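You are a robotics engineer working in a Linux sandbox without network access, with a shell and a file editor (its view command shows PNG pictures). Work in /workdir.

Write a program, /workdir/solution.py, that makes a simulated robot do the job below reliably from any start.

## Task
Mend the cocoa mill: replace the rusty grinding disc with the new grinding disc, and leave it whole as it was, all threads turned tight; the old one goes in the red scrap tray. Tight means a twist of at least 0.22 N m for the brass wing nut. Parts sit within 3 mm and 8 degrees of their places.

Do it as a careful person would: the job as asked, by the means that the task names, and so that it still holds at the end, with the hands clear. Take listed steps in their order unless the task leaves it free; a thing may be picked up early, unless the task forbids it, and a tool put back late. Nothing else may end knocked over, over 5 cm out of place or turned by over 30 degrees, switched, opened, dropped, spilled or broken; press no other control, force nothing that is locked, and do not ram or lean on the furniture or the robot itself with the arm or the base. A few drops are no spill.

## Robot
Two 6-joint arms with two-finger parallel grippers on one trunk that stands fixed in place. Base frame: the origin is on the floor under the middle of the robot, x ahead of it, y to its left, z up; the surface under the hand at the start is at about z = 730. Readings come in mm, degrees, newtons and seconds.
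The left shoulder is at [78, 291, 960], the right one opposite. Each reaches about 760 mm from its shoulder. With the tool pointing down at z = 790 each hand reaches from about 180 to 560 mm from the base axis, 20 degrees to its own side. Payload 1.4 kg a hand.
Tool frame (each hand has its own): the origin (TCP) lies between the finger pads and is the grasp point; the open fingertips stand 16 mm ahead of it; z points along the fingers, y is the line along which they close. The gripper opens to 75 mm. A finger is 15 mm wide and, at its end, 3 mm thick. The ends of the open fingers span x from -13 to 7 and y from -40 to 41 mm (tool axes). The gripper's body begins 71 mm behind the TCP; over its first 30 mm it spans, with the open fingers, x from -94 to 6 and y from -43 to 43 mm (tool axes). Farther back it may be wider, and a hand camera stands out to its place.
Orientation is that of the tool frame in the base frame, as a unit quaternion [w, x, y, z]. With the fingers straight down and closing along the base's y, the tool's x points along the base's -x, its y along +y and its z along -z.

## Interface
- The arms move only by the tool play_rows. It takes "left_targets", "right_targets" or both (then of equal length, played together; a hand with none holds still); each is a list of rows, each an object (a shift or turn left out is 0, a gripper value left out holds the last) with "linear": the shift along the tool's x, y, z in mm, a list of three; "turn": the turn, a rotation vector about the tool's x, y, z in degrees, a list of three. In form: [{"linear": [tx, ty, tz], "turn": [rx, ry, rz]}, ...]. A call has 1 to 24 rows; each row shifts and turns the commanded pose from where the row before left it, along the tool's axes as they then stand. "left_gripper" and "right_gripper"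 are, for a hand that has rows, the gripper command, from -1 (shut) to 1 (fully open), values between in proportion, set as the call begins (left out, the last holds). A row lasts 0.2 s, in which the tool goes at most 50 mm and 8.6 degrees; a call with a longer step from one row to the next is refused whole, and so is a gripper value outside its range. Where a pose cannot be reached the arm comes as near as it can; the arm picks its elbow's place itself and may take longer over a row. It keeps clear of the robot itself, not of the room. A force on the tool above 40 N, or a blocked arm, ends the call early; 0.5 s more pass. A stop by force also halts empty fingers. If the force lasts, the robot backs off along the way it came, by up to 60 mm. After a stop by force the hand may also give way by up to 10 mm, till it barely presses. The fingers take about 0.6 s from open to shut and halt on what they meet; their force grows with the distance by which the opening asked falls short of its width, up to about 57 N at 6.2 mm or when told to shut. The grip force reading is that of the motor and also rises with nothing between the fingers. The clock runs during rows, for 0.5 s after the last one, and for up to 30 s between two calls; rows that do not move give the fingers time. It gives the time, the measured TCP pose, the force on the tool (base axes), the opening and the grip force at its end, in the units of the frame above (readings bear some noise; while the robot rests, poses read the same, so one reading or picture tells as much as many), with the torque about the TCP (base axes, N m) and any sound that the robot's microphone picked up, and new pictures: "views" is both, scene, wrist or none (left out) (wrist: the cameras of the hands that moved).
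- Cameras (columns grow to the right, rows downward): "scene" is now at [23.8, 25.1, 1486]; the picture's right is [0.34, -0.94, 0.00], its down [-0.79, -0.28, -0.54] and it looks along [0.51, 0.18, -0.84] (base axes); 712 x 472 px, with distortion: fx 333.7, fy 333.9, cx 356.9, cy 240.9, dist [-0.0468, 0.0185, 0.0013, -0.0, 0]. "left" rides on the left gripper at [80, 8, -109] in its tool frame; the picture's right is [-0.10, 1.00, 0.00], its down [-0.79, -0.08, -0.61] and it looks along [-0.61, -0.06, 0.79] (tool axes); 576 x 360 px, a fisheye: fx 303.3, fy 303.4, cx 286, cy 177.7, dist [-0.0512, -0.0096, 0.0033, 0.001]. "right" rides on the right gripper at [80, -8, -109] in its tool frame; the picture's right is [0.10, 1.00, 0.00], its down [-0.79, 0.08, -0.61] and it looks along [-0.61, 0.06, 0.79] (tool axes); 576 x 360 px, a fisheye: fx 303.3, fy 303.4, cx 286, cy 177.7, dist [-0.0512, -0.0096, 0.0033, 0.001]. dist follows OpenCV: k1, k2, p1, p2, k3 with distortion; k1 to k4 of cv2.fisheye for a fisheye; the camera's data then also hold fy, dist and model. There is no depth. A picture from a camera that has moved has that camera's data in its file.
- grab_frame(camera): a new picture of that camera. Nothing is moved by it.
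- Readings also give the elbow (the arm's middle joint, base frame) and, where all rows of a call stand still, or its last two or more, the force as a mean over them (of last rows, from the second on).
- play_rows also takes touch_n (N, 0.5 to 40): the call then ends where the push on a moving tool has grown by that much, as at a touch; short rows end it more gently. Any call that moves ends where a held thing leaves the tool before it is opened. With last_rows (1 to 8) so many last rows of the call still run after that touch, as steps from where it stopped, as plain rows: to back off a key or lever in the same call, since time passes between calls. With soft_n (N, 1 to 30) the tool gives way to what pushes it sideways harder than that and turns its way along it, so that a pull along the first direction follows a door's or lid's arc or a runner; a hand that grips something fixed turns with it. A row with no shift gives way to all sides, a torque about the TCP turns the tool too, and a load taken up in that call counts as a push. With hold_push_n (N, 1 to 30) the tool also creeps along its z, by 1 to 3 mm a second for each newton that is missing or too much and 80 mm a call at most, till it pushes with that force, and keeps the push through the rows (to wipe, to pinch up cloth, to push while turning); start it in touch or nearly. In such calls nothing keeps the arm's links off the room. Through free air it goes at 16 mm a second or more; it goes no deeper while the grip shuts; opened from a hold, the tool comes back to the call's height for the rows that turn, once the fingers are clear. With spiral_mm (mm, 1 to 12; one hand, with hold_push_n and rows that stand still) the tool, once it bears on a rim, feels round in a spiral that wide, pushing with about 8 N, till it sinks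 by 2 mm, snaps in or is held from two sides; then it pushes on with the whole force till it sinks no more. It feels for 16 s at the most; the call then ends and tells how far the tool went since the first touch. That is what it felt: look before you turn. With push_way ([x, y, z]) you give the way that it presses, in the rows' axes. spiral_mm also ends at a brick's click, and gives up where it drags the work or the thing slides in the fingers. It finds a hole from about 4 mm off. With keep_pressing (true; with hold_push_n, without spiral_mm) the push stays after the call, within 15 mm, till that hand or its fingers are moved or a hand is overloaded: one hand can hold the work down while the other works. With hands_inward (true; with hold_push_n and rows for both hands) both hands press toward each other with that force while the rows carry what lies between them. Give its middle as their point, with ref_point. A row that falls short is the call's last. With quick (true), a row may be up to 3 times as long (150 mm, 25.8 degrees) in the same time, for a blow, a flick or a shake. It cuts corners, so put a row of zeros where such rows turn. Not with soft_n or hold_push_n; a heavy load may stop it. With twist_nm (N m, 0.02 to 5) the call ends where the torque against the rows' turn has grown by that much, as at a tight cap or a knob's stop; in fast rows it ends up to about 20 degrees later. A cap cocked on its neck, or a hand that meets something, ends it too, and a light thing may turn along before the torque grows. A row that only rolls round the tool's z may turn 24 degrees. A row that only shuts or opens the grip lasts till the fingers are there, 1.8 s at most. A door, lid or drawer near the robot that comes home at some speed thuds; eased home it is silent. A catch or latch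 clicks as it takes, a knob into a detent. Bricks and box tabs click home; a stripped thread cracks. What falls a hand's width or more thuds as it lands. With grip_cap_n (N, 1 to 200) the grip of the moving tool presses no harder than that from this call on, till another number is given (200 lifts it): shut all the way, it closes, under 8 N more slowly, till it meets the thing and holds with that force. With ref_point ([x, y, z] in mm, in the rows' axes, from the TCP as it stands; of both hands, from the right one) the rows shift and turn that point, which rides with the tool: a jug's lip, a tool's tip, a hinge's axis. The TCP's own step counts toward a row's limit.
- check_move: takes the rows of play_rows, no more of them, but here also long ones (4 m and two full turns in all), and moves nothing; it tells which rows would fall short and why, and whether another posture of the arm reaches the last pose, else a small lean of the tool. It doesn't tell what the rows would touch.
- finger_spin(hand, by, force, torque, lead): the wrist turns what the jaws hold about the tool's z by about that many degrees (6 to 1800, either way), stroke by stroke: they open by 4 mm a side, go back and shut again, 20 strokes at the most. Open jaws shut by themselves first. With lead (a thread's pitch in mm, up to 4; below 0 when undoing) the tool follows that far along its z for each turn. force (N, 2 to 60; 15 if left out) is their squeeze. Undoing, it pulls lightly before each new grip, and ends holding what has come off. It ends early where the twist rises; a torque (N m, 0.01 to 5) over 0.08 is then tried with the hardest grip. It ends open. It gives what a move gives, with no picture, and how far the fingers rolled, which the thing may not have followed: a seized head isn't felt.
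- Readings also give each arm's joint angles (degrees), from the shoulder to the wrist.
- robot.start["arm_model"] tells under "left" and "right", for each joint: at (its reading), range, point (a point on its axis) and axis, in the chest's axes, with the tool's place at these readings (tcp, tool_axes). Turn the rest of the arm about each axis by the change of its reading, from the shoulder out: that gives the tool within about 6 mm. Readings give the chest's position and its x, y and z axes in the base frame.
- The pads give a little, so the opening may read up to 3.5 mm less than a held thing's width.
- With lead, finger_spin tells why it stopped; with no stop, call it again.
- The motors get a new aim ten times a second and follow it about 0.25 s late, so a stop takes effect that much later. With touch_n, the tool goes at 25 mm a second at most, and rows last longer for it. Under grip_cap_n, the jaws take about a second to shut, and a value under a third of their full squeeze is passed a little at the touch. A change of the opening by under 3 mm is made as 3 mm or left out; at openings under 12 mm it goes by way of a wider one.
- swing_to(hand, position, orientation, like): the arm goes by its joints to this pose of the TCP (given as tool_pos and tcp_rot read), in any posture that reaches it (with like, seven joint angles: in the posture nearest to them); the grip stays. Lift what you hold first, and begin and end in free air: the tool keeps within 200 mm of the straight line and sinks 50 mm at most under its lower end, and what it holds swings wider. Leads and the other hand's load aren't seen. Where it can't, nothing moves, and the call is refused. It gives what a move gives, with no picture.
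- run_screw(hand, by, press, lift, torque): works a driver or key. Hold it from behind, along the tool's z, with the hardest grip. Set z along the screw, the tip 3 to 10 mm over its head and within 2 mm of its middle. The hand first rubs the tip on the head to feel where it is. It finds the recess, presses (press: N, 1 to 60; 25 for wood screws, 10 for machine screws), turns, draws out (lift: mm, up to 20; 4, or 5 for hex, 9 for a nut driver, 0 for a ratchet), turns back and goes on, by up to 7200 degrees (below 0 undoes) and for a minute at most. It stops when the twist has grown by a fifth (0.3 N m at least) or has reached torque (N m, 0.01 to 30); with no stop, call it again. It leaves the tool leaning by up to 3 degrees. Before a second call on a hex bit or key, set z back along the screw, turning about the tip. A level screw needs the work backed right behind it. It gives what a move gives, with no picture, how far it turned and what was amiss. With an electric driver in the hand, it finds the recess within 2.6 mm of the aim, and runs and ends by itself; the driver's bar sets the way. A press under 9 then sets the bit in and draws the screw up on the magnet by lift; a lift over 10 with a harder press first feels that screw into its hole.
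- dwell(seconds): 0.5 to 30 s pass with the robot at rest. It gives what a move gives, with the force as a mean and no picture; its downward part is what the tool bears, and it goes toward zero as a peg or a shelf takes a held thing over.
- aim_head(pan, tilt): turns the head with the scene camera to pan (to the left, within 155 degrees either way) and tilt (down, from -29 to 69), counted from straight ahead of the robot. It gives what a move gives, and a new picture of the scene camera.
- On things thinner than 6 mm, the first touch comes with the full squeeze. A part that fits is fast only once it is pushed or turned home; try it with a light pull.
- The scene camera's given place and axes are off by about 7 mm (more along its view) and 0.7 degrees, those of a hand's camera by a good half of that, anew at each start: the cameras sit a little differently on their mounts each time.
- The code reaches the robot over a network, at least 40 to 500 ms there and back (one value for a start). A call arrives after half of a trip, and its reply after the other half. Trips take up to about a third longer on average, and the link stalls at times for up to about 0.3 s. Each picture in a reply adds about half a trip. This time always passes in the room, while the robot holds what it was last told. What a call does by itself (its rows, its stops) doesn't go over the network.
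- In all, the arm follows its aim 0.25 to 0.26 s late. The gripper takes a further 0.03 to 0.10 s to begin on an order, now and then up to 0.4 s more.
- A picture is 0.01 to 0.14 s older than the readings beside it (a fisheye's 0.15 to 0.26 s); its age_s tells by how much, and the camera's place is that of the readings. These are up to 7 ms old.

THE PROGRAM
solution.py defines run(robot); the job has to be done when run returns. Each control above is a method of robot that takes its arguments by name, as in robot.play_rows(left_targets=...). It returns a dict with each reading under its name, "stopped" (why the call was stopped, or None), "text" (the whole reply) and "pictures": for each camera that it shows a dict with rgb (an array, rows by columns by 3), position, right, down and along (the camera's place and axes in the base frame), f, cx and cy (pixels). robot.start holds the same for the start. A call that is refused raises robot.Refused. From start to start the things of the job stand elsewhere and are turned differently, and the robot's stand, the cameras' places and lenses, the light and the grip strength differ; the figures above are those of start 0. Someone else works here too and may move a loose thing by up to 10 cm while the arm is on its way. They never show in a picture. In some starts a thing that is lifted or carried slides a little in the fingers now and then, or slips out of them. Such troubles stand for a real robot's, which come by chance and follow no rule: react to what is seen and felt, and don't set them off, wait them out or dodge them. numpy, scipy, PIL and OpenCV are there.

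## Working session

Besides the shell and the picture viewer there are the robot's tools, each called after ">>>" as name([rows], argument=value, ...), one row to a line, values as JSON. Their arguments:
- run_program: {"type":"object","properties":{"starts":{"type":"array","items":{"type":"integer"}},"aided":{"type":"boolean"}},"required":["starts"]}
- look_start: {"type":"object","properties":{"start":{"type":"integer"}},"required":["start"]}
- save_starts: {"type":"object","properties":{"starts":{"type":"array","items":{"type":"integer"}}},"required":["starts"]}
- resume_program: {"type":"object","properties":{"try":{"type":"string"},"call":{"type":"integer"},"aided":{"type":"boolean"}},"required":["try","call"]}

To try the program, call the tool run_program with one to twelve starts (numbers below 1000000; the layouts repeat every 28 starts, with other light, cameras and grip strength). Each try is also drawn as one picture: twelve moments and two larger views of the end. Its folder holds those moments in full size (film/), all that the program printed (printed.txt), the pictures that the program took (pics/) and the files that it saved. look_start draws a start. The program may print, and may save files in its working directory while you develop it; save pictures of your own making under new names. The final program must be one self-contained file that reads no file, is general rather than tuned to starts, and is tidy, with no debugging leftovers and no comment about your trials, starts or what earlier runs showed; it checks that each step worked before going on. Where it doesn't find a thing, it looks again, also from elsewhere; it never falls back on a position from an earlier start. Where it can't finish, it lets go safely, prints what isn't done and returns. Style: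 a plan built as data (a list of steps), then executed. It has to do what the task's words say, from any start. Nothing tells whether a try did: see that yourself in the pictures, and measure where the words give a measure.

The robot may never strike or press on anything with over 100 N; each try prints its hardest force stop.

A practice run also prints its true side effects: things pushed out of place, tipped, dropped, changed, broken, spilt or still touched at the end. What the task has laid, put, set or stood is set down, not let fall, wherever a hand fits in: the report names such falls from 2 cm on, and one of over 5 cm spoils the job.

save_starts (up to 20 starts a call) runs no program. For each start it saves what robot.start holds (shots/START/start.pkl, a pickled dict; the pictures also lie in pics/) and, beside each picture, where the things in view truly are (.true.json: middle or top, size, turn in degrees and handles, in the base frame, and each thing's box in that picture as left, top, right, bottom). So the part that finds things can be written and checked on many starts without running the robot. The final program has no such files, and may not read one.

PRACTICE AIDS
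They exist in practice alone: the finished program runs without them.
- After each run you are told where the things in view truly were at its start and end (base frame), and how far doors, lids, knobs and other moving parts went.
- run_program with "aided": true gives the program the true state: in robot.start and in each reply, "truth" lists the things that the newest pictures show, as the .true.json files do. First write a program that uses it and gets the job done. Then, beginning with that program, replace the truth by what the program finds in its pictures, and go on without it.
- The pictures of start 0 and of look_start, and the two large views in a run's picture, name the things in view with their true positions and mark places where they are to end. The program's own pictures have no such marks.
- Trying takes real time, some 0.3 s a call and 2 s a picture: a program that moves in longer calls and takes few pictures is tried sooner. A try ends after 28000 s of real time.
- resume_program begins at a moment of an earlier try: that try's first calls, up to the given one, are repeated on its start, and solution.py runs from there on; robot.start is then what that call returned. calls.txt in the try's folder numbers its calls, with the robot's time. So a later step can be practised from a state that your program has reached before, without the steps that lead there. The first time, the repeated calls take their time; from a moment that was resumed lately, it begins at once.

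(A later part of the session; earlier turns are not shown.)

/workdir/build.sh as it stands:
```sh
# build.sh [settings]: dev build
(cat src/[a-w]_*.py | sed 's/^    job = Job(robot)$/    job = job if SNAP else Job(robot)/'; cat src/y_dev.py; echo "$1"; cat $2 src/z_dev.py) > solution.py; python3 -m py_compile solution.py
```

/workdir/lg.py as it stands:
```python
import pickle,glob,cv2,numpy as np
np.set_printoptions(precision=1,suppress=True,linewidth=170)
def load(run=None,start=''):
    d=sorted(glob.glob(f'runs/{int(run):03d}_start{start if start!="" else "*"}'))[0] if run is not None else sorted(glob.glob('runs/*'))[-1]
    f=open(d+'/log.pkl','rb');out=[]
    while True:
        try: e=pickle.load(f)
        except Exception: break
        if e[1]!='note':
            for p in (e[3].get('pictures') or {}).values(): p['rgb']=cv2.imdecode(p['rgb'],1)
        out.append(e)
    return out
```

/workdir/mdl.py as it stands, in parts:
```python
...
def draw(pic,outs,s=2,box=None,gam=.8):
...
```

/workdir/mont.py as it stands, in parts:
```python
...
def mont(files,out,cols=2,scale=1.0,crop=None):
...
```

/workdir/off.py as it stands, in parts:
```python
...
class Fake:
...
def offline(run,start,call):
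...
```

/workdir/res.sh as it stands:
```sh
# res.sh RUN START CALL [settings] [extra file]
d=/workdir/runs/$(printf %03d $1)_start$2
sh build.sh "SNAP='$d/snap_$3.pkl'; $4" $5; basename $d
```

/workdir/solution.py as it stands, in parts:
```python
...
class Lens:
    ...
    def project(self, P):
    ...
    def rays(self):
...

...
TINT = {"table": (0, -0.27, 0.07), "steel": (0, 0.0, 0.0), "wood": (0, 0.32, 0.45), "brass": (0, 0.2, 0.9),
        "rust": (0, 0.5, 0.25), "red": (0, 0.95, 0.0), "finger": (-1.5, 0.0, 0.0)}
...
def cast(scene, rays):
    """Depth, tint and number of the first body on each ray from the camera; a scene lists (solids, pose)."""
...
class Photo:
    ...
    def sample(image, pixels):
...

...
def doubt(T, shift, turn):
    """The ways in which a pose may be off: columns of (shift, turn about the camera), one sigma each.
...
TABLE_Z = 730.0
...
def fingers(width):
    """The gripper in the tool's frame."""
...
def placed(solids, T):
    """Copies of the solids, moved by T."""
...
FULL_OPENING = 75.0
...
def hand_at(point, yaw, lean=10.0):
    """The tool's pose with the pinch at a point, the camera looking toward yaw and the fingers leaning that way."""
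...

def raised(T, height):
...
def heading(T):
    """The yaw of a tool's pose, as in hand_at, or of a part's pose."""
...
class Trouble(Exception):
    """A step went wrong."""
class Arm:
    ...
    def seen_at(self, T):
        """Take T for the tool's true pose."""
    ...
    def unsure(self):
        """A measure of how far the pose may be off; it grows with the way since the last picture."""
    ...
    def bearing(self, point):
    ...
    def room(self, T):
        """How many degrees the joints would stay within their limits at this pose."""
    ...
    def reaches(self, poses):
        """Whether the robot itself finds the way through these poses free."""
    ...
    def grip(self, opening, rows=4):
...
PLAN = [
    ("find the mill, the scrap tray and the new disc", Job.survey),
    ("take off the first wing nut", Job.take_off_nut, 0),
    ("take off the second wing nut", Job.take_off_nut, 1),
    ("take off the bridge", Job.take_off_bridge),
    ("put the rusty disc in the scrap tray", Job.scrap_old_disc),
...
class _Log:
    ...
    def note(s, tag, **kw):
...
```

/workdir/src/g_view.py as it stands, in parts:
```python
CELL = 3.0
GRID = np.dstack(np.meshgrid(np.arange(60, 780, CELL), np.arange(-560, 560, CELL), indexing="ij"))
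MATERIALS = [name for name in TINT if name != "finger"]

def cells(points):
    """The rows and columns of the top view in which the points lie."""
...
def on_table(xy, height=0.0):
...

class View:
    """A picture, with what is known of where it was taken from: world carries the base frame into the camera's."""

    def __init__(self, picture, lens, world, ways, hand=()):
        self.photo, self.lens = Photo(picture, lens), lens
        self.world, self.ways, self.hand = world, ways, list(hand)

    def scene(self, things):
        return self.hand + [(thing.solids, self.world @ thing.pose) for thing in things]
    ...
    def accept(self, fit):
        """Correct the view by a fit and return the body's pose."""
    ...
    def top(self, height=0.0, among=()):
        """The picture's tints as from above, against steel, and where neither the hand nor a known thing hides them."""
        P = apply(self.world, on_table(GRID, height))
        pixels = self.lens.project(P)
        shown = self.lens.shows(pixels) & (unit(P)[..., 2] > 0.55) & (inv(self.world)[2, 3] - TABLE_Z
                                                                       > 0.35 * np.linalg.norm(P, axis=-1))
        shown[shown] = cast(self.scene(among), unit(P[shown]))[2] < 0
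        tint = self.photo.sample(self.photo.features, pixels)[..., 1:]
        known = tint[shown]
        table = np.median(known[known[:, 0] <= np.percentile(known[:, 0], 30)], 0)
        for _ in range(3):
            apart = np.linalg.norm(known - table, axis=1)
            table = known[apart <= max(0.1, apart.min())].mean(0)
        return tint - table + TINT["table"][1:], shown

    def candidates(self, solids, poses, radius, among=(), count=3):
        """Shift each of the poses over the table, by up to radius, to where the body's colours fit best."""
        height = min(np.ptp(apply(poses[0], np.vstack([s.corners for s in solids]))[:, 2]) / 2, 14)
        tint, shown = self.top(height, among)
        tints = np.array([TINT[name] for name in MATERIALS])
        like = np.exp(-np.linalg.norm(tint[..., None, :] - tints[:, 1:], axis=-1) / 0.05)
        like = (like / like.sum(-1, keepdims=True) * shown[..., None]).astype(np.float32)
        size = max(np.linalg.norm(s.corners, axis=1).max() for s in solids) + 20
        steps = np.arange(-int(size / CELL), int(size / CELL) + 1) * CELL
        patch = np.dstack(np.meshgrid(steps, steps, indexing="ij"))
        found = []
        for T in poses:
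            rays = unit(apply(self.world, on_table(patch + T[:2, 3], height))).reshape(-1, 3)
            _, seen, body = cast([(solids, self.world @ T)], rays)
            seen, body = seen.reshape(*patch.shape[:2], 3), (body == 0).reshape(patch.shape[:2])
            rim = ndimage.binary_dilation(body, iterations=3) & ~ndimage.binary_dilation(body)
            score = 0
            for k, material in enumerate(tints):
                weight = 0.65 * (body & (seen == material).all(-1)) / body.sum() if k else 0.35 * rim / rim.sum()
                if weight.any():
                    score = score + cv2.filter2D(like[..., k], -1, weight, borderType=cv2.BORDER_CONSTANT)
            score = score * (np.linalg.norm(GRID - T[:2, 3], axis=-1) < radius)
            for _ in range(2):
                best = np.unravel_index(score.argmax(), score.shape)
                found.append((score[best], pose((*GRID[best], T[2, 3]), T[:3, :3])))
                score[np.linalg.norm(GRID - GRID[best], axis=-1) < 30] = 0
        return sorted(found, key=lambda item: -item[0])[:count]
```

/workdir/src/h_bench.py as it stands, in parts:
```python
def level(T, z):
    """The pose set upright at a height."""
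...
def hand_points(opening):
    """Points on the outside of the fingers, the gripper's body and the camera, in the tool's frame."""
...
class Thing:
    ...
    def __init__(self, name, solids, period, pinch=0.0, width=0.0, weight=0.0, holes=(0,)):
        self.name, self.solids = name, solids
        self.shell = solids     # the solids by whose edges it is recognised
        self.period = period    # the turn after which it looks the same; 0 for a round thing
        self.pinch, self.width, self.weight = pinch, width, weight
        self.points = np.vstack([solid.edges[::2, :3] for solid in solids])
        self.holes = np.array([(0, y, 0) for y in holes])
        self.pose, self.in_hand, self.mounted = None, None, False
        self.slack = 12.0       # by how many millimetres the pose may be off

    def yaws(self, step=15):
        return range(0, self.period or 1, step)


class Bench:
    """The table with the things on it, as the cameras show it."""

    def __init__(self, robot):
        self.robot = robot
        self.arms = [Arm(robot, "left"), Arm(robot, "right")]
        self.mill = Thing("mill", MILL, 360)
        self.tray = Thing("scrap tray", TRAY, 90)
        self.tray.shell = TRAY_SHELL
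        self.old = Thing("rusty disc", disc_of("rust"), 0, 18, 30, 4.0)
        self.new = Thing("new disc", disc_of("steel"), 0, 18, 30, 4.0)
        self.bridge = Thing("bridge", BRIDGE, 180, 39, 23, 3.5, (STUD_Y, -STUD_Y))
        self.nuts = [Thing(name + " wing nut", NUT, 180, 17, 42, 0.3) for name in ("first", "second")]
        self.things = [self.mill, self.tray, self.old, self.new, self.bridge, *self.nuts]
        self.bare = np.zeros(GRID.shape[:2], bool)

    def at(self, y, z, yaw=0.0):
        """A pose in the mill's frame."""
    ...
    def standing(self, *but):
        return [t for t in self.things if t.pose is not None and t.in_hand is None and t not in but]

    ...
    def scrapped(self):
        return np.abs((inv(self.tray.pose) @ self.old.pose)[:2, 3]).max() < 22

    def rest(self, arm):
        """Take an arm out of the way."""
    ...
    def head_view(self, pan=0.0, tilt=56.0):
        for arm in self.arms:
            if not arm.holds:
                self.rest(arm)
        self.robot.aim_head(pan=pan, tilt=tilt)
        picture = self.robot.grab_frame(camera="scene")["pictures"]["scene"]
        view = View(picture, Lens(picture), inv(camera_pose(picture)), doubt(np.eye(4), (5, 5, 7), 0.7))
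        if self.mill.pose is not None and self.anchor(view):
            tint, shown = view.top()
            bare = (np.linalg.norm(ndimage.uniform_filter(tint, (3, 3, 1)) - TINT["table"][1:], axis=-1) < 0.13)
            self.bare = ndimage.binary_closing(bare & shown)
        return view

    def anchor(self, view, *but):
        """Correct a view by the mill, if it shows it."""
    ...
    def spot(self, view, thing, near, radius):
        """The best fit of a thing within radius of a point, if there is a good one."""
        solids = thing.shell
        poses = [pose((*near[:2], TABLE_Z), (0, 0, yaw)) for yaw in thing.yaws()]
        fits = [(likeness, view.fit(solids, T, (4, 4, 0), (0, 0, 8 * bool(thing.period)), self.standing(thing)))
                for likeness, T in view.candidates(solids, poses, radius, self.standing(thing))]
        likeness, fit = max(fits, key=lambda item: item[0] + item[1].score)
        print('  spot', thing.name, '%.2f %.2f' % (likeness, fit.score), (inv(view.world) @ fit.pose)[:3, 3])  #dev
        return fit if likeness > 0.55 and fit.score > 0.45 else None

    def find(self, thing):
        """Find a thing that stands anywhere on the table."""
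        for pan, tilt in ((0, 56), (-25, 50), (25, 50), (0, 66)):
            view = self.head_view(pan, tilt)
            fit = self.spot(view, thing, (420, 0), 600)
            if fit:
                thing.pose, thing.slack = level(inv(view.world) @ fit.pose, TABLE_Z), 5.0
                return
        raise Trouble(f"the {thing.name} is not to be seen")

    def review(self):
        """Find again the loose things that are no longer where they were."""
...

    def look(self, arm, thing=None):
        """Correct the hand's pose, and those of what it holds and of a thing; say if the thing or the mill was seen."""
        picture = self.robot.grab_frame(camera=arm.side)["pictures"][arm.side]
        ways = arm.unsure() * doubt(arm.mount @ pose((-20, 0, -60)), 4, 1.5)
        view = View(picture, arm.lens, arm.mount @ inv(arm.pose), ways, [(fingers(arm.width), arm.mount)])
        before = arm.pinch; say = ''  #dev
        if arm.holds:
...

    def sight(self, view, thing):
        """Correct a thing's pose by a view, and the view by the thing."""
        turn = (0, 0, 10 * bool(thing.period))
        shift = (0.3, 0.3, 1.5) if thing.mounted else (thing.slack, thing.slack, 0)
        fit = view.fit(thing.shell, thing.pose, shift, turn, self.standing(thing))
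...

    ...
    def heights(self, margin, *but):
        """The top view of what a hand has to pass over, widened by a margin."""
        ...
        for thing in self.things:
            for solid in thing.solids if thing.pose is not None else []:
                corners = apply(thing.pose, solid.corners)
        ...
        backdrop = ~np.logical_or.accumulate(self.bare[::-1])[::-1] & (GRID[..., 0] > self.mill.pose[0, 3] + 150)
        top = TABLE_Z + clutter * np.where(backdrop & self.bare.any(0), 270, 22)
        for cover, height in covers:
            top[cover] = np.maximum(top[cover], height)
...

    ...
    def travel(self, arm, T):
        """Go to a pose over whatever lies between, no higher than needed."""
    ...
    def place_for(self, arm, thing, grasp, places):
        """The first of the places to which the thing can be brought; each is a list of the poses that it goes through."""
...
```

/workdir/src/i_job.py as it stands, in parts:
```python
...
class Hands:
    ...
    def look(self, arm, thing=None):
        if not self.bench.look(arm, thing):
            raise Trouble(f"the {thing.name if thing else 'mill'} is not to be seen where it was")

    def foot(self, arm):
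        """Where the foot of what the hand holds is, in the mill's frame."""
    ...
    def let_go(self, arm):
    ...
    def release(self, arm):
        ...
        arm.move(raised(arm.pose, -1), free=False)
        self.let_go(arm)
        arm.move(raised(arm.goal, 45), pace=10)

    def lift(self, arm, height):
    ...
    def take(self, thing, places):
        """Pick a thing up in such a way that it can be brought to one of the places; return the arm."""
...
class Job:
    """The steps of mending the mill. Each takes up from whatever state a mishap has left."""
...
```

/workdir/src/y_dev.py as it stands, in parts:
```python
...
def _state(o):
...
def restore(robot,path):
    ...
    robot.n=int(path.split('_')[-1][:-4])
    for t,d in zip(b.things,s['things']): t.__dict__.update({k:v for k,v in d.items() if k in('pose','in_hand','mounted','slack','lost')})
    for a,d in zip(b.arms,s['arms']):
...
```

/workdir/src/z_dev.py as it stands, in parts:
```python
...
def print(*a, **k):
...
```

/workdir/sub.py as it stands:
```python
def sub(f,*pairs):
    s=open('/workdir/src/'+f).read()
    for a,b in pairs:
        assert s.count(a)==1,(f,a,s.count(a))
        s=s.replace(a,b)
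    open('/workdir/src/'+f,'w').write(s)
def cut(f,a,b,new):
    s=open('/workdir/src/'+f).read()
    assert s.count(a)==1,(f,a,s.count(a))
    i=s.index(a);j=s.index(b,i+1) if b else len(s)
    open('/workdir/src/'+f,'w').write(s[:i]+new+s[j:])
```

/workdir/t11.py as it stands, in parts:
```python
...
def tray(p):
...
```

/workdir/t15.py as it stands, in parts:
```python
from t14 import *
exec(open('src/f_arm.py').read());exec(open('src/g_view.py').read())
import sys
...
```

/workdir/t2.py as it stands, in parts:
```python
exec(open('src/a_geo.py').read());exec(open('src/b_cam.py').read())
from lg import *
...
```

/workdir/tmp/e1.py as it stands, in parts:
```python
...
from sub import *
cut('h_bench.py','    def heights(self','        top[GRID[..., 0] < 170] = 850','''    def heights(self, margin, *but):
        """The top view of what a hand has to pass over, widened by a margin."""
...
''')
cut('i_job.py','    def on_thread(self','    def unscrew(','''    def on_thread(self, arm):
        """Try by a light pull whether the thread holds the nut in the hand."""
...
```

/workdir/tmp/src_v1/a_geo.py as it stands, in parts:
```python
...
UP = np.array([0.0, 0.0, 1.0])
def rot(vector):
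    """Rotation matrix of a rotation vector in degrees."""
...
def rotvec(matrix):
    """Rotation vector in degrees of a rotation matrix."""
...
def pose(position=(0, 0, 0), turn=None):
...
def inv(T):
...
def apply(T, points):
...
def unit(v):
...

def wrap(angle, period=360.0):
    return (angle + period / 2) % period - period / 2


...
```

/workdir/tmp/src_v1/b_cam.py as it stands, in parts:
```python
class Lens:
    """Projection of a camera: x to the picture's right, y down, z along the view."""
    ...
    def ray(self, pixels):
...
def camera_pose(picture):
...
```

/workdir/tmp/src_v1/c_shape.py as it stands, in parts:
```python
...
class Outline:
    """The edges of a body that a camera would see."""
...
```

```bash
cd /workdir && cat > t22.py <<'EOF'
from off import *
ims=[]
for s,c in((4,369),(6,396)):
    job=offline(18,s,c);b=job.bench
    top=b.heights(0);im=cv2.applyColorMap(np.clip((top-730)*2,0,255).astype(np.uint8),cv2.COLORMAP_TURBO)
    ims.append(cv2.resize(im[::-1,::-1],None,fx=1.7,fy=1.7,interpolation=0))
    L=load(18,s);p=[e for e in L if e[1]=='grab_frame' and e[0]>c][0][3]['pictures']['scene']['rgb'][...,::-1];ims.append(np.ascontiguousarray(p[:408,40:676]))
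mont(ims,'tmp/a.png',2)
ims=[]
for s,c in((5,380),(8,305)):
    L=load(18,s);p=[e for e in L if e[1]=='grab_frame' and e[0]>c][0][3]['pictures']['scene']['rgb'][...,::-1];ims.append(cv2.resize(np.ascontiguousarray(p[130:350,290:530]),None,fx=2.6,fy=2.6,interpolation=cv2.INTER_CUBIC))
    print([[t for t in e[3]['truth'] if t['name'].startswith('new')] for e in L if e[1]!='note' and e[0]>c and e[3].get('truth')][:1])
L=load(18,5);ims+=[np.ascontiguousarray(e[3]['pictures']['right']['rgb'][...,::-1]) for e in L if e[1]=='grab_frame' and e[0] in (370,392)]
mont(ims,'tmp/b.png',2)
print(b.arms[0].chain.limits,b.arms[1].chain.limits)
EOF
python3 t22.py
```

```text
[[{'name': 'new grinding disc', 'centre': [542.0, -223.0, 750.0], 'size': [90.0, 90.0, 24.0], 'yaw': 57.0, 'tilt': 11, 'foot_top_z': [728.0, 773.0]}]]
[[{'name': 'new grinding disc', 'centre': [508.0, -231.0, 742.0], 'size': [90.0, 90.0, 24.0], 'yaw': -14.0, 'tilt': 0, 'foot_top_z': [730.0, 754.0]}]]
[[-148.  173.]
 [ -88.  118.]
 [   2.  175.]
 [ -88.   88.]
 [   2.  178.]
 [-118.  118.]] [[-148.  173.]
 [ -88.  118.]
 [   2.  175.]
 [ -88.   88.]
 [   2.  178.]
 [-118.  118.]]
```

View /workdir/tmp/a.png

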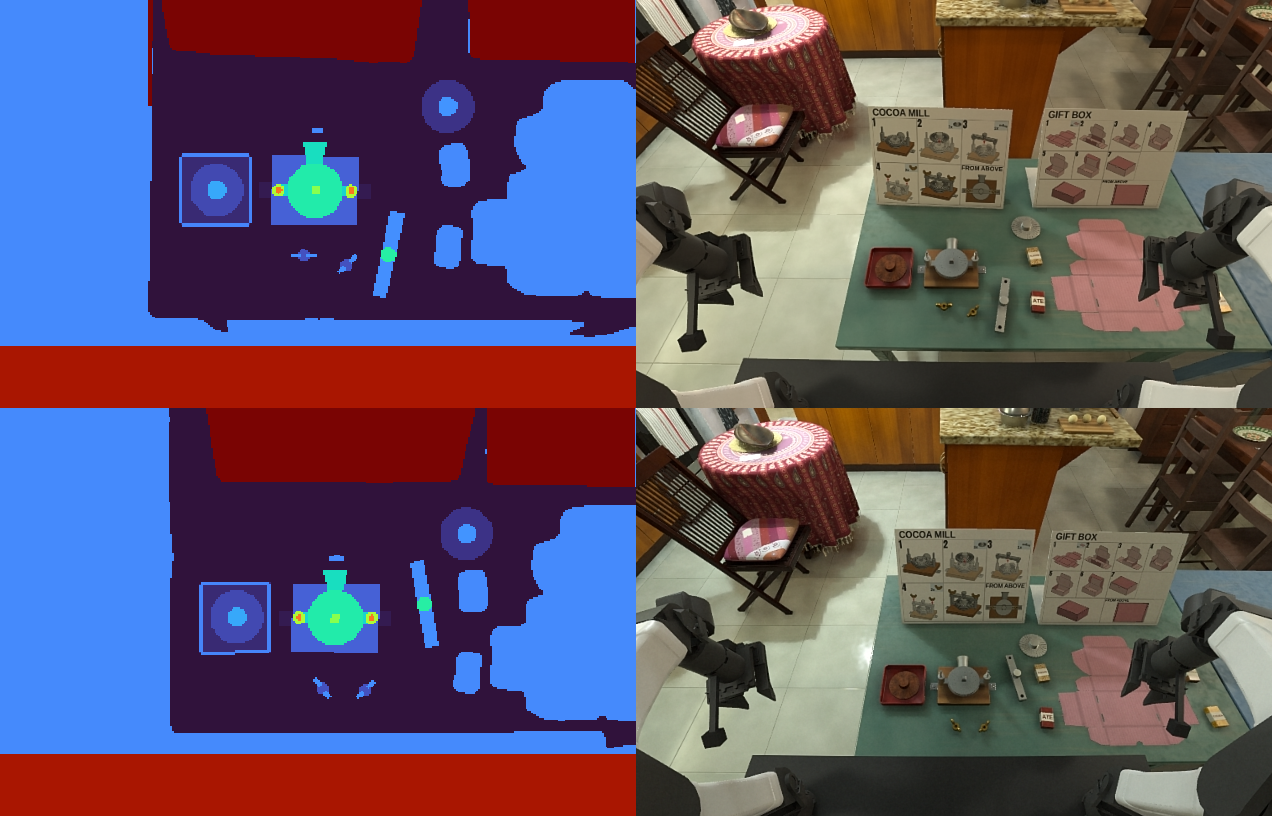

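View /workdir/tmp/b.png

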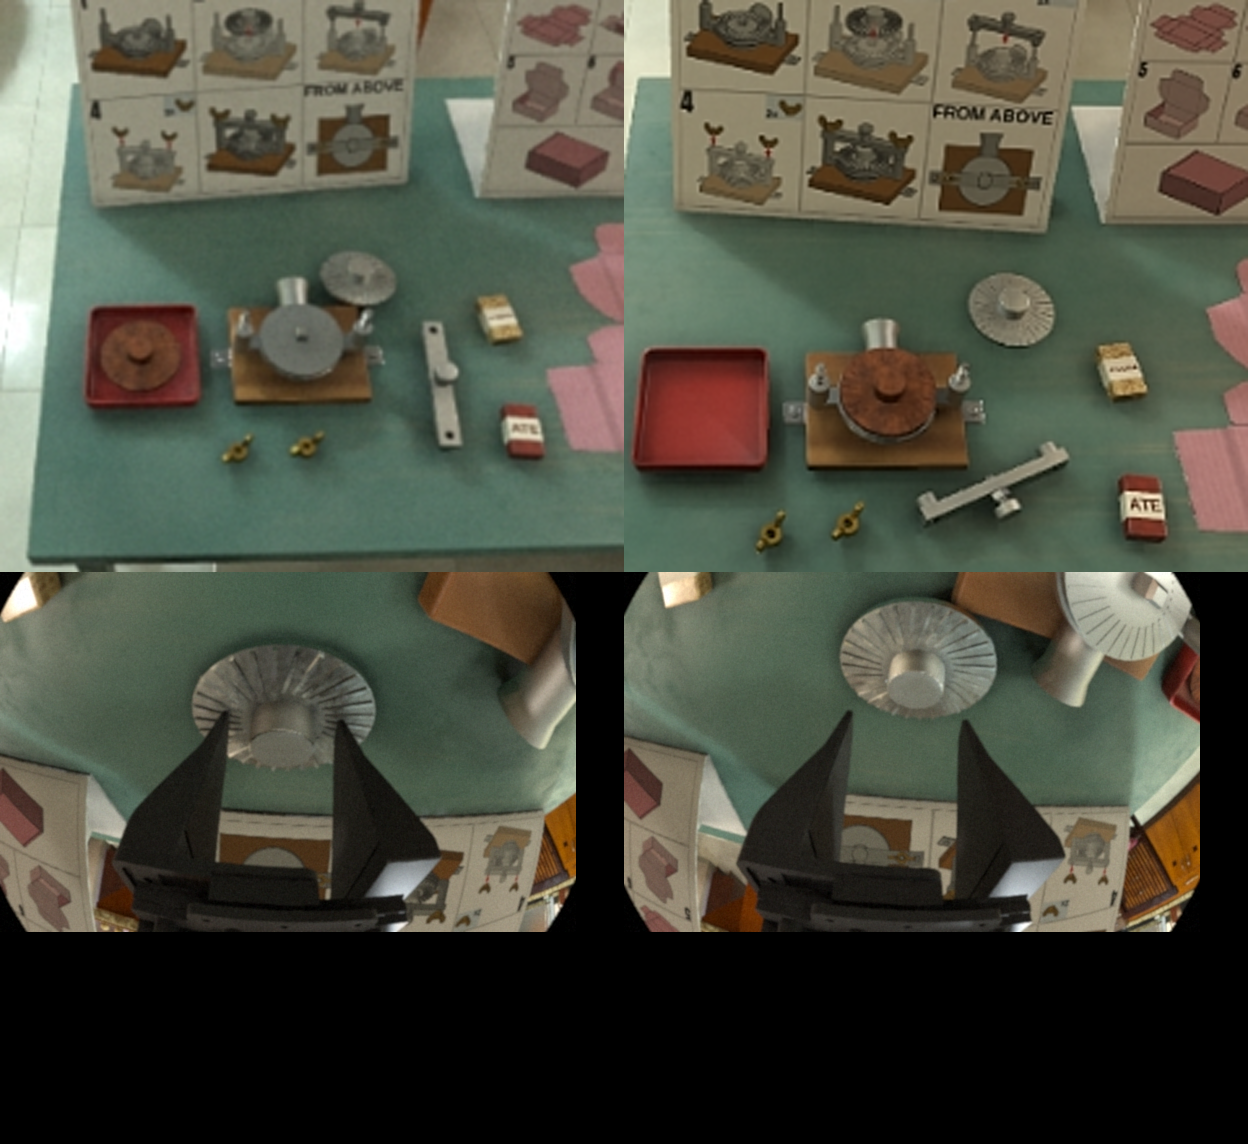

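```bash
cd /workdir && cat > t23.py <<'EOF'
from off import *
L=load(18,4);p=[e for e in L if e[1]=='grab_frame' and e[0]>369][0][3]['pictures']['scene']
C=camera_pose(p);lens=Lens(p);r=lens.ray(np.array([(276,205),(409,208),(270,107),(416,109.)]))@C[:3,:3].T;o=C[:3,3]
b=[o+r[i]*(730-o[2])/r[i][2] for i in(0,1)];w=np.linalg.norm(b[0]-b[1])
for z in range(800,1100,2):
    t=[o+r[i]*(z-o[2])/r[i][2] for i in(2,3)]
    if np.linalg.norm(t[0]-t[1])<w: print(b,t,w);break
# in-hand changes between looks
for run,s in [(17,0),(17,21)]+[(18,k) for k in(4,5,6,7,8,10,11,14)]:
    L=load(run,s);last=None;out=[]
    for e in L:
        if e[1]=='note' and e[2]=='look':
            k=e[3]
            if k['held']:
                H=inv(k['X'])@k['world']@k['poses'][k['held']]
                if last and last[0]==k['held']:
                    d=inv(last[1])@H;sh=np.linalg.norm(apply(H,(0,0,17))-apply(last[1],(0,0,17)));tu=np.linalg.norm(rotvec(d[:3,:3])[:2])
                    if sh>2.5 or tu>5: out.append('%d %s %.1fmm %.0fdeg'%(e[0],k['held'][:6],sh,tu))
                last=(k['held'],H)
            else: last=None
    print(run,s,out)
EOF
python3 t23.py; python3 t21.py 18 14 66 76
```

```text
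[array([688.4, 272.5, 730. ]), array([ 675. , -173.6,  730. ])] [array([872.2, 266.1, 974. ]), array([ 860.2, -179. ,  974. ])] 446.35770179824107
17 0 []
17 21 []
18 4 []
18 5 ['277 second 4.6mm 0deg']
18 6 []
18 7 []
18 8 []
18 10 []
18 11 []
18 14 []
66 play_ r n=11 t=148.9 [487.9 -73.1 843.9] w63.8 g0 F[-2.2 -0.9  2.5]
67 grab_ r n=0 t=0.0
      note 0.64/512 first wing nut 0.76 [ 0.5  0.7 -0.2]
68 play_ r n=11 t=152.9 [485.7 -77.3 839. ] w63.8 g0 F[2.9 1.4 1.9]
69 grab_ r n=0 t=0.0
      note 0.66/540 first wing nut 0.77 [-0.3  0.2 -0.1]
70 play_ r n=4 t=155.8 [488.1 -76.  838.7] w40.9 g61 F[-1.7 -0.5  2.9]
71 play_ r n=24 t=161.3 [493.4 -77.8 839.1] w40.9 g60 F[-9.9 -4.3 -2.3]
72 play_ r n=5 t=163.0 [493.7 -76.5 839.3] w40.9 g60 F[-4.6 -2.4 -1. ]
73 play_ r n=4 t=164.6 [493.6 -77.9 839.3] w63.8 g0 F[-6.8 -3.2 -0.8]
74 play_ r n=16 t=168.5 [493.6 -87.7 840.2] w63.8 g0 F[-3.9 -1.9  1.1]
75 grab_ r n=0 t=0.0
      note 0.64/539 first wing nut 0.74 [ 2.2 -3.4 -0.3]
76 play_ r n=24 t=175.1 [ 330.  -278.8  903.5] w63.8 g0 F[4.5 1.5 0.3]
```

```bash
cd /workdir && cp -r src tmp/src_v2 && cat > tmp/e2.py <<'EOF'
import sys; sys.path.insert(0,'/workdir')
from sub import *
sub('a_geo.py',('''def wrap(angle''','''def bend(a, b):
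    """The least turn that carries one direction into another."""
    axis = np.cross(a, b)
    return rot(unit(axis) * np.degrees(np.arctan2(np.linalg.norm(axis), np.dot(a, b))))


def slant(direction):
    """The angle between a direction and the upright."""
    return np.degrees(np.arccos(np.clip(unit(direction)[2], -1, 1)))


def wrap(angle'''))
sub('g_view.py',('''class View:''','''def balanced(tint, on_top):
    """Tints against steel, by the table's colour, which prevails among those that on_top marks."""
    known = tint[on_top]
    table = np.median(known[known[:, 0] <= np.percentile(known[:, 0], 30)], 0)
    for _ in range(3):
        apart = np.linalg.norm(known - table, axis=1)
        table = known[apart <= max(0.1, apart.min())].mean(0)
    return tint - table + TINT["table"][1:]


def likeness(tint):
    """The share that each of the materials has in explaining each tint."""
    like = np.exp(-np.linalg.norm(tint[..., None, :] - TINTS[:, 1:], axis=-1) / 0.05)
    return (like / like.sum(-1, keepdims=True)).astype(np.float32)


class View:'''),('''MATERIALS = [name for name in TINT if name != "finger"]''','''TINTS = np.array([tint for name, tint in TINT.items() if name != "finger"])'''),
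('''        tint = self.photo.sample(self.photo.features, pixels)[..., 1:]
        known = tint[shown]
        table = np.median(known[known[:, 0] <= np.percentile(known[:, 0], 30)], 0)
        for _ in range(3):
            apart = np.linalg.norm(known - table, axis=1)
            table = known[apart <= max(0.1, apart.min())].mean(0)
        return tint - table + TINT["table"][1:], shown
''','''        return balanced(self.photo.sample(self.photo.features, pixels)[..., 1:], shown), shown
'''),('''        tints = np.array([TINT[name] for name in MATERIALS])
        like = np.exp(-np.linalg.norm(tint[..., None, :] - tints[:, 1:], axis=-1) / 0.05)
        like = (like / like.sum(-1, keepdims=True) * shown[..., None]).astype(np.float32)
''','''        like = likeness(tint) * shown[..., None]
'''),('enumerate(tints)','enumerate(TINTS)'))
open('/workdir/src/g_view.py','a').write('''

class Traces:
    """Where a view shows the colour of a missing thing, though something else should be there."""

    def __init__(self, view, thing, among, bare, top):
        self.view, self.thing, self.among, self.top = view, thing, among, top
        lens, camera = view.lens, inv(view.world)
        shape = (lens.height, lens.width)
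        depth, tint, body = (a.reshape(shape + a.shape[1:]) for a in cast(view.scene(among), lens.rays().reshape(-1, 3)))
        self.eye, self.rays = camera[:3, 3], lens.rays() @ camera[:3, :3].T
        self.depth = np.minimum(depth, (self.eye[2] - TABLE_Z) / np.maximum(-self.rays[..., 2], 0.01))
        self.points = self.eye + self.rays * self.depth[..., None]
        shown = (self.rays[..., 2] < -0.3) & (view.photo.rgb.max(2) > 14) & ~ndimage.binary_dilation(
            tint[..., 0] < 0, iterations=4)
        like = likeness(balanced(view.photo.features[..., 1:], shown & (body < 0)))
        expected = (like * (tint[..., None, :] == TINTS).all(-1)).sum(-1)
        gain = like[..., (TINTS == thing.solids[0].tint).all(1).argmax()] - expected
        plain = (body >= 0) | bare[cells(self.points)]
        self.gain = (np.where(plain | (gain < 0), gain, 0.3 * gain) * shown).astype(np.float32)

    def blobs(self, near, radius, count):
        """The pixels in the middle of the strongest traces within radius of a point."""
        sigma = self.view.lens.focal[0] * self.thing.size / 3 / np.linalg.norm(on_table(near[:2]) - self.eye)
        strength = cv2.GaussianBlur(np.maximum(self.gain, 0), (0, 0), sigma)
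        strength *= np.linalg.norm(self.points[..., :2] - near[:2], axis=-1) < radius
        rows, columns = np.nonzero((strength == ndimage.maximum_filter(strength, int(3 * sigma))) & (strength > 0.03))
        return [(rows[k], columns[k]) for k in np.argsort(-strength[rows, columns])[:count]]

    def landings(self, R, ray):
        """Poses with the thing's middle on a ray: where it first meets something, and where it meets the table."""
        points = (self.thing.points[::2] - self.thing.middle) @ R.T
        heights = TABLE_Z - points[:, 2].min() + np.arange(0, 100, 3)
        middles = self.eye + np.outer((heights - self.eye[2]) / min(ray[2], -0.1), ray)
        moved = middles[:, None] + points
        blocked = np.flatnonzero((self.top[cells(moved)] > moved[..., 2] + 3).any(1))
        first = blocked.max(initial=0)
        return [pose(middles[k] - R @ self.thing.middle, R) for k in {0, first * (first > 2)}]

    def cover(self, T, slack=0):
        """The traces that the thing covers at a pose, if shifted by up to slack pixels: their sum, share and shift."""
        lens, seen = self.view.lens, self.view.world @ T
        mask = np.zeros(self.gain.shape, np.uint8)
        for solid in self.thing.solids:
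            corners = np.round(4 * lens.project(apply(seen, solid.corners))).astype(np.int32)
            cv2.fillConvexPoly(mask, cv2.convexHull(corners), 1, shift=2)
        x, y, w, h = cv2.boundingRect(mask)
        if w * h == 0:
            return 0.0, 0.0, np.zeros(2)
        left, top = max(x - slack, 0), max(y - slack, 0)
        window = np.s_[top:y + h + slack, left:x + w + slack]
        in_sight = self.depth[window] > np.linalg.norm(apply(seen, self.thing.middle)) - self.thing.size / 2
        sums = cv2.matchTemplate(self.gain[window] * in_sight, mask[y:y + h, x:x + w].astype(np.float32), cv2.TM_CCORR)
        _, best, _, place = cv2.minMaxLoc(sums)
        return best, best / mask.sum(), np.add(place, (left - x, top - y))

    def explain(self, pixels, guesses):
        """The fit that best explains the traces at the pixels, trying every attitude and the guessed poses."""
        view, thing, tried = self.view, self.thing, []
        for pixel, R in itertools.product(pixels, thing.attitudes()):
            slack = int(view.lens.focal[0] * thing.size / self.depth[pixel])
            for T in self.landings(R, self.rays[pixel]):
                total, _, shift = self.cover(T, slack)
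                tried.append((total, R, T[2, 3], shift + pixel[::-1]))
        for _, R, z, pixel in sorted(tried, key=lambda item: -item[0])[:16]:
            ray = inv(view.world)[:3, :3] @ view.lens.ray(pixel)
            guesses = [*guesses, min(self.landings(R, ray), key=lambda T: abs(T[2, 3] - z))]
        fits = [thing.fit_askew(view, T, 2, self.among) for T in guesses]
        covers = [self.cover(inv(view.world) @ fit.pose) for fit in fits]
        most = max(1, *(total for total, _, _ in covers))
        self.table = sorted([(fit.score + 0.5 * c[0] / most, fit.score, c[0], c[1], inv(view.world) @ fit.pose) for fit, c in zip(fits, covers)], key=lambda r: -r[0])  #dev
        fit, (_, share, _) = max(zip(fits, covers), key=lambda item: item[0].score + 0.5 * item[1][0] / most)
        return fit if fit.score > 0.42 and fit.score + share > 0.75 else None
''')
sub('h_bench.py',
('''        self.pose, self.in_hand, self.mounted = None, None, False
''','''        self.middle = self.points.mean(0)
        self.size = np.linalg.norm(self.points - self.middle, axis=1).mean()
        self.pose, self.in_hand, self.mounted = None, None, False
        self.lost = False       # it is no longer at its pose
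        self.askew = False      # it lies as it fell
'''),
('''        return range(0, self.period or 1, step)
''','''        return range(0, self.period or 1, step)

    def attitudes(self):
        """The ways in which it may lie after a fall."""
        tilts = (itertools.product((0, -20, 20), (0, 45, 90, 125, 180)) if self.period
                 else itertools.product([0], (0, 12, 25, 40, 60, 180)))
        return [rot((0, 0, yaw)) @ rot((pitch, 0, 0)) @ rot((0, roll, 0))
                for pitch, roll in tilts for yaw in range(0, 360, 12)]

    def fit_askew(self, view, T, scale, among):
        """The best fit near a pose, free to tilt."""
        centred = placed(self.solids, pose(-self.middle))
        fit = view.fit(centred, T @ pose(self.middle), 2.5 * scale, scale * np.array([4, 4, 3 * bool(self.period)]), among)
        fit.pose = fit.pose @ pose(-self.middle)
        return fit

    def resting(self, T, z=TABLE_Z):
        """The pose raised or lowered till the thing touches a height."""
        return raised(T, z - apply(T, self.points)[:, 2].min())
'''),
('if t.pose is not None and t.in_hand is None and t not in but]','if t.pose is not None and t.in_hand is None and not t.lost and t not in but]'),
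('''        return np.abs((inv(self.tray.pose) @ self.old.pose)[:2, 3]).max() < 22
''','''        return not self.old.askew and self.in_tray(self.old.pose, 22)

    def in_tray(self, T, within):
        return np.abs((inv(self.tray.pose) @ T)[:2, 3]).max() < within
'''),
('''        if self.mill.pose is not None and self.anchor(view):
            tint''','''        if self.mill.pose is not None and self.anchor(view) and not any(thing.lost for thing in self.things):
            tint'''),
("likeness, view.fit","alike, view.fit"),("for likeness, T in","for alike, T in"),("        likeness, fit = max(fits","        alike, fit = max(fits"),("% (likeness, fit.score)","% (alike, fit.score)"),("if likeness > 0.55","if alike > 0.55"),
('''        picture = self.robot.grab_frame(camera=arm.side)["pictures"][arm.side]
        ways = arm.unsure() * doubt(arm.mount @ pose((-20, 0, -60)), 4, 1.5)
        view = View(picture, arm.lens, arm.mount @ inv(arm.pose), ways, [(fingers(arm.width), arm.mount)])
''','''        view = self.hand_view(arm)
'''),
('''        turn = (0, 0, 10 * bool(thing.period))
        shift = (0.3''','''        if thing.askew:
            fit = thing.fit_askew(view, thing.pose, 1, self.standing(thing))
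            self.sight_score = fit.score  #dev
            if fit.score > 0.4:
                thing.pose = view.accept(fit)
            return fit.score > 0.4
        turn = (0, 0, 10 * bool(thing.period))
        shift = (0.3'''),
('''            for solid in thing.solids if thing.pose is not None else []:''','''            for solid in thing.solids if thing.pose is not None and not thing.lost else []:'''),
('''        top = TABLE_Z + clutter * np.where(backdrop & self.bare.any(0), 270, 22)
''','''        top = TABLE_Z + clutter * np.clip(2.5 * CELL * np.cumsum(backdrop & self.bare.any(0), 0), 22, 270)
'''),
)
cut('h_bench.py','    def review(self','    def look(self','''    def hand_view(self, arm):
        picture = self.robot.grab_frame(camera=arm.side)["pictures"][arm.side]
        ways = arm.unsure() * doubt(arm.mount @ pose((-20, 0, -60)), 4, 1.5)
        return View(picture, arm.lens, arm.mount @ inv(arm.pose), ways, [(fingers(arm.width), arm.mount)])

    def review(self):
        """Find again the things that are no longer where they were."""
        view = self.head_view()
        for thing in self.standing(self.mill):
            if not thing.mounted and not thing.askew:
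                fit = view.fit(thing.shell, thing.pose, (2, 2, 0), (0, 0, 3 * bool(thing.period)), self.standing(thing))
                print('  review', thing.name, '%.2f' % fit.score)  #dev
                thing.lost = fit.score < 0.45
        if self.tray.lost:
            self.find(self.tray)
        for thing in self.things:
            if thing.lost:
                self.hunt(thing)

    def traces(self, view, thing):
        return Traces(view, thing, self.standing(), self.bare, self.heights(0))

    def hunt(self, thing):
        """Find a part however it lies: the head's camera suggests places, and a hand's camera looks closely."""
        near = thing.pose[:3, 3]
        for radius, swivel in ((170, 0), (170, 75), (170, -75), (600, 0)):
            traces = self.traces(self.head_view(), thing)
            for point in [traces.points[pixel] for pixel in traces.blobs(near, radius, 2)] + [near]:
                view = self.hover(on_table(point[:2]), swivel)
                if view is None:
                    continue
                traces = self.traces(view, thing)
                fit = traces.explain(traces.blobs(point, 130, 2), [thing.pose])
                self.robot.note('hunt', thing=thing.name, state=freeze(self), world=view.world, ways=view.ways, hand=view.hand[0][1], point=point, table=traces.table)  #dev
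                print('  hunt', self.robot.n, thing.name, point, *['| %.2f %.2f %.0f %.2f %s tilt %.0f' % (*r[:4], r[4][:3, 3], slant(r[4][:3, 2])) for r in traces.table[:2]])  #dev
                if fit:
                    return self.found(thing, inv(view.world) @ fit.pose)
        raise Trouble(f"the {thing.name} is not to be seen")

    def hover(self, point, swivel):
        """A view of a point on the table from a hand above it, if one gets there."""
        arm, other = sorted(self.arms, key=lambda each: np.linalg.norm((point - each.chain.base)[:2]))
        self.rest(other)
        top, ahead = self.heights(10), unit((point - arm.chain.base) * (1, 1, 0))
        for back, lean in ((0, 0), (20, 10), (50, 20), (90, 30), (-50, -10)):
            T = hand_at(point + 150 * UP - back * ahead, arm.bearing(point) + swivel, lean)
            if self.depth(top, apply(T, hand_points(FULL_OPENING))) < -20 and arm.room(T) > 2 and arm.reaches([T]):
                self.travel(arm, T)
                view = self.hand_view(arm)
                if self.anchor(view):
                    arm.seen_at(inv(view.world) @ arm.mount)
                return view
        return None

    def found(self, thing, T):
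        """Take T for the pose of a lost part: it is still on its seat, stands on the table, or lies askew."""
        upright = slant(T[:3, 2]) < 6
        thing.lost, thing.slack = False, 4.0
        thing.mounted = thing.mounted and upright and np.linalg.norm((T - thing.pose)[:3, 3] * (1, 1, 0.4)) < 4
        thing.askew = not (thing.mounted or upright and T[2, 3] < TABLE_Z + 6 and not self.in_tray(T, 60))
        if thing.mounted:
            thing.pose = pose((*thing.pose[:2, 3], T[2, 3]), (0, 0, heading(T)))
        else:
            thing.pose = T if thing.askew else level(T, TABLE_Z)

''')
sub('h_bench.py',('''                thing.pose, thing.slack = level(inv(view.world) @ fit.pose, TABLE_Z), 5.0
''','''                thing.pose, thing.slack, thing.lost = level(inv(view.world) @ fit.pose, TABLE_Z), 5.0, False
'''))
open('/workdir/src/y_dev.py','a').write('''
def freeze(b):
    return dict(bare=np.packbits(b.bare),things=[_state(t) for t in b.things],widths=[a.width for a in b.arms])
''')
sub('y_dev.py',("'slack','lost')","'slack','lost','askew')"))
sub('i_job.py',('''        if not self.bench.look(arm, thing):
''','''        if not self.bench.look(arm, thing):
            if thing:
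                thing.lost = True
'''),('''                self.let_go(arm)
            elif thing.mounted:''','''                self.let_go(arm)
                thing.lost = True
            elif thing.mounted:'''))
EOF
python3 tmp/e2.py && cat > src/x7.py <<'EOF'
def drop_test(job):
    b,h=job.bench,job.hands
    rng=np.random.default_rng(SEED+int(b.mill.pose[0,3]*100))
    for name in DROPS:
        thing=[t for t in b.things if t.name.startswith(name)][0]
        if thing.lost or thing.askew: continue
        try:
            arm=h.take(thing,b.free_places)
            a=arm.pinch; tgt=b.at(rng.uniform(-64,64),0)[:3,3] if np.linalg.norm((a-b.mill.pose[:3,3])[:2])>90 else b.place_for(arm,thing,inv(thing.in_hand),b.free_places)[:3,3]
            p=a+(tgt-a)*rng.uniform(0.1,0.9)*FRAC; p[2]=TABLE_Z+thing.pinch+rng.uniform(110,130)
            T=hand_at(p,heading(arm.pose),10);T=pose(p,rng.normal(0,9,3))@pose(-p)@T
            b.travel(arm,T);arm.grip(75);h.let_go(arm);thing.lost=True
            b.hunt(thing)
        except (Trouble,b.robot.Refused) as t: print('Could not',name,t)
        tr=[t for t in b.robot.truth if thing.name.split()[-1] in t['name'] and thing.name[:3] in t['name']+'fir sec']
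        print('The mill: drop',name,apply(thing.pose,(0,0,np.ptp(thing.points[:,2])/2))-b.mill.pose[:3,3]*(0,0,0),'tilt %.0f pitch %.0f'%(slant(thing.pose[:3,2]),90-slant(thing.pose[:3,1])),[(t['centre'],t['tilt']) for t in tr])
        for a in b.arms: b.rest(a)
PLAN[3:]=[('drop',drop_test)]
EOF
ls runs/018_start7/snap*; sh res.sh 18 7 $(ls runs/018_start7/snap* | sed 's/.*snap_//;s/.pkl//' | sort -n | sed -n 4p) "STOP=True;SEED=0;FRAC=1;DROPS=['first','second','first','second','first','second','first','second','bridge','rusty','new']" src/x7.py; grep -n "SNAP=" solution.py
```

```text
runs/018_start7/snap_0.pkl
runs/018_start7/snap_10.pkl
runs/018_start7/snap_162.pkl
runs/018_start7/snap_301.pkl
runs/018_start7/snap_331.pkl
runs/018_start7/snap_370.pkl
runs/018_start7/snap_431.pkl
runs/018_start7/snap_480.pkl
runs/018_start7/snap_672.pkl
runs/018_start7/snap_865.pkl
runs/018_start7/snap_885.pkl
018_start7
1693:SNAP='/workdir/runs/018_start7/snap_301.pkl'; STOP=True;SEED=0;FRAC=1;DROPS=['first','second','first','second','first','second','first','second','bridge','rusty','new']
```

>>> resume_program(try="018_start7", call=301, aided=true)

```text
start 7: the program ran to its end; ended at 962 s after 169 calls; force stops 0; side effects: mill disc worn was dropped, not set down; picture: runs/019_start7/film.png
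truly, at the start (base frame, mm): new grinding disc middle [494.0, -281.0, 742.0], turned -7.0 degrees; mill bridge middle [440.0, -139.0, 819.0], turned -90.0 degrees; brass wing nut middle [440.0, -75.0, 830.0], turned -90.0 degrees; brass wing nut middle [440.0, -203.0, 830.0], turned -90.0 degrees; rusty grinding disc middle [440.0, -139.0, 788.0], turned -90.0 degrees; red scrap tray top [440.0, 36.0, 734.0], turned -90.0 degrees; quince paste middle [340.0, -369.0, 739.0], turned 174.0 degrees; red scrap tray middle [440.0, 36.0, 741.0], turned -90.0 degrees; pink gift box left inner wall middle [370.0, -446.0, 731.0], turned to 0.0 degrees (shut 90.0, open 0.0); amaranth bar middle [480.0, -379.0, 739.0], turned -173.0 degrees; pink gift box left wall top middle [370.0, -474.0, 731.0], turned to 0.0 degrees (shut 90.0, open 0.0); pink gift box left front ear middle [292.0, -507.0, 731.0], turned to -0.0 degrees (shut 90.0, open 0.0); pink gift box left outer wall middle [370.0, -502.0, 731.0], turned to -0.0 degrees (shut 90.0, open 0.0); pink gift box left back ear middle [448.0, -507.0, 731.0], turned to 0.0 degrees (shut 90.0, open 0.0); pink gift box left lid wing middle [530.0, -517.0, 731.0], turned to 0.0 degrees (shut 90.0, open 0.0); pink gift box front wall middle [291.0, -614.0, 731.0], turned to 0.0 degrees (shut 90.0, open 0.0)
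truly, at the end (base frame, mm): new grinding disc middle [474.0, -304.0, 742.0], turned -7.0 degrees; mill bridge middle [352.0, -146.0, 741.0], turned -94.0 degrees; brass wing nut middle [314.0, -24.0, 739.0], turned -47.0 degrees; brass wing nut middle [271.0, -205.0, 738.0], turned 56.0 degrees; rusty grinding disc middle [376.0, -96.0, 763.0], turned -119.0 degrees; red scrap tray top [440.0, 36.0, 734.0], turned -90.0 degrees; quince paste middle [340.0, -369.0, 739.0], turned 174.0 degrees; pink gift box left front ear middle [292.0, -507.0, 731.0], turned to -0.0 degrees (shut 90.0, open 0.0); pink gift box left inner wall middle [370.0, -446.0, 731.0], turned to 0.0 degrees (shut 90.0, open 0.0); pink gift box left wall top middle [370.0, -474.0, 731.0], turned to 0.0 degrees (shut 90.0, open 0.0); pink gift box left outer wall middle [370.0, -502.0, 731.0], turned to -0.0 degrees (shut 90.0, open 0.0); amaranth bar middle [480.0, -379.0, 739.0], turned -173.0 degrees; pink gift box left back ear middle [448.0, -507.0, 731.0], turned to 0.0 degrees (shut 90.0, open 0.0); pink gift box front wall middle [291.0, -614.0, 731.0], turned to 0.0 degrees (shut 90.0, open 0.0); pink gift box middle [370.0, -614.0, 731.0], turned -90.0 degrees; pink gift box back wall middle [449.0, -614.0, 731.0], turned to -0.0 degrees (shut 90.0, open 0.0)
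truly, parts that move: pink gift box left inner wall turns from 90 (shut) to 0 (open) degrees: 0 at the start, 0 to 0 on the way, 0 at the end; pink gift box left wall top turns from 90 (shut) to 0 (open) degrees: 0 at the start, 0 to 0 on the way, 0 at the end; pink gift box left front ear turns from 90 (shut) to 0 (open) degrees: -0 at the start, -0 to -0 on the way, -0 at the end; pink gift box left outer wall turns from 90 (shut) to 0 (open) degrees: -0 at the start, -0 to -0 on the way, -0 at the end; pink gift box left back ear turns from 90 (shut) to 0 (open) degrees: 0 at the start, 0 to 0 on the way, 0 at the end; pink gift box left lid wing turns from 90 (shut) to 0 (open) degrees: 0 at the start, 0 to 0 on the way, 0 at the end; pink gift box front wall turns from 90 (shut) to 0 (open) degrees: 0 at the start, 0 to 0 on the way, 0 at the end; pink gift box back wall turns from 90 (shut) to 0 (open) degrees: -0 at the start, -0 to -0 on the way, -0 at the end
The mill: drop first [304.8 -12.6 739.1] tilt 93 pitch -17 [([314.0, -24.0, 739.0], 90), ([323.0, -167.0, 741.0], 0)]
The mill: drop second [ 296.4 -248.4  741.5] tilt 0 pitch 0 [([314.0, -24.0, 739.0], 90), ([309.0, -260.0, 741.0], 0)]
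The mill: drop second [ 259.9 -191.1  735.3] tilt 120 pitch -4 [([314.0, -24.0, 739.0], 90), ([271.0, -205.0, 738.0], 120)]
The mill: drop bridge [ 395.  -142.9  801.6] tilt 0 pitch 0 [([405.0, -153.0, 801.0], 0)]
The mill: drop rusty [363.  -84.3 747. ] tilt 173 pitch 5 [([376.0, -96.0, 763.0], 7)]
Could not new the new disc has been moved
The mill: drop new [ 461.  -296.4  742. ] tilt 0 pitch 0 [([474.0, -304.0, 742.0], 0)]
The mill is mended.
```

```bash
cd /workdir && grep hunt runs/019_start7/dev.txt | cut -c1-190; cat > hv.py <<'EOF'
from off import *
from mdl import draw
def hunts(run,start):
    L=load(run,start);pics={e[0]:e[3]['pictures'] for e in L if e[1]=='grab_frame'}
    r=Fake();r.start=pickle.load(open('/workdir/shots/0/start.pkl','rb'));job=Job(r);b=job.bench
    for i,e in enumerate(L):
        if e[1]=='note' and e[2]=='hunt':
            k=e[3];side,p=list(pics[e[0]].items())[0];s=k['state']
            b.bare=np.unpackbits(s['bare'])[:b.bare.size].reshape(b.bare.shape)>0
            for t,d in zip(b.things,s['things']): t.__dict__.update({a:v for a,v in d.items() if a in('pose','in_hand','mounted','slack','lost','askew')})
            v=View(p,Lens(p),k['world'],k['ways'],[(fingers(s['widths'][side=='right']),k['hand'])])
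            thing=[t for t in b.things if t.name==k['thing']][0]
            truth=[t for t in [f for f in L[:i] if f[1]!='note' and f[3].get('truth')][-1][3]['truth'] if thing.name.split()[-1] in t['name'] and thing.name[:3] in t['name']+'fir sec']
            yield e[0],b,v,p,thing,k,truth
def show(v,p,thing,T,b,gain=None,r=75):
    o=Outline(v.lens,thing.solids,v.world@T,v.scene(b.standing(thing)))
    c=v.lens.project(apply(v.world@T,thing.middle));r=int(max(45,thing.size*3.2));x,y=int(np.clip(c[0]-r,0,576-2*r)),int(np.clip(c[1]-r,0,360-2*r))
    im=cv2.resize(draw(p,[o],3,(x,y,x+2*r,y+2*r)),(300,300),interpolation=cv2.INTER_AREA)
    return im
if __name__=='__main__':
    ims=[]
    for n,b,v,p,thing,k,truth in hunts(int(sys.argv[1]),int(sys.argv[2])):
        if len(sys.argv)>3 and str(n) not in sys.argv[3:]: continue
        tr=b.traces(v,thing);g=np.dstack([np.clip(-tr.gain,0,1)*90,np.clip(tr.gain,0,1)*255,np.clip(tr.gain,0,1)*255]).astype(np.uint8)
        ims.append(np.hstack([cv2.resize(np.ascontiguousarray(p['rgb'][...,::-1]),(480,300)),cv2.resize(g,(480,300)),show(v,p,thing,k['table'][0][4],b)]))
    mont(ims,'tmp/a.png',1,1)
EOF
python3 hv.py 19 7
```

```text
  hunt 331 first wing nut [311.5 -11.5 730. ] | 1.28 0.78 612 0.79 [313.4  -4.9 739.7] tilt 93 | 1.28 0.78 611 0.78 [313.2  -4.7 739.5] tilt 93
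  hunt 366 second wing nut [ 295.3 -252.7  730. ] | 1.32 0.82 321 0.59 [ 296.4 -248.4  731.4] tilt 2 | 1.32 0.82 321 0.59 [ 296.4 -248.4  731.4] tilt 1
  hunt 393 second wing nut [ 268.9 -193.9  730. ] | 1.22 0.72 583 0.76 [ 267.9 -197.   741.1] tilt 120 | 1.22 0.72 576 0.76 [ 268.5 -197.3  741.3] tilt 116
  hunt 425 bridge [421.3 -97.4 781.5] | 1.28 0.78 5017 0.71 [ 394.8 -143.   778.6] tilt 0 | 1.27 0.78 5005 0.71 [ 394.8 -142.9  778.7] tilt 0
  hunt 456 rusty disc [402.   9. 734.] | 1.22 0.73 2611 0.46 [364.5 -84.6 758.9] tilt 173 | 1.22 0.73 2606 0.46 [364.5 -84.6 758.9] tilt 173
```

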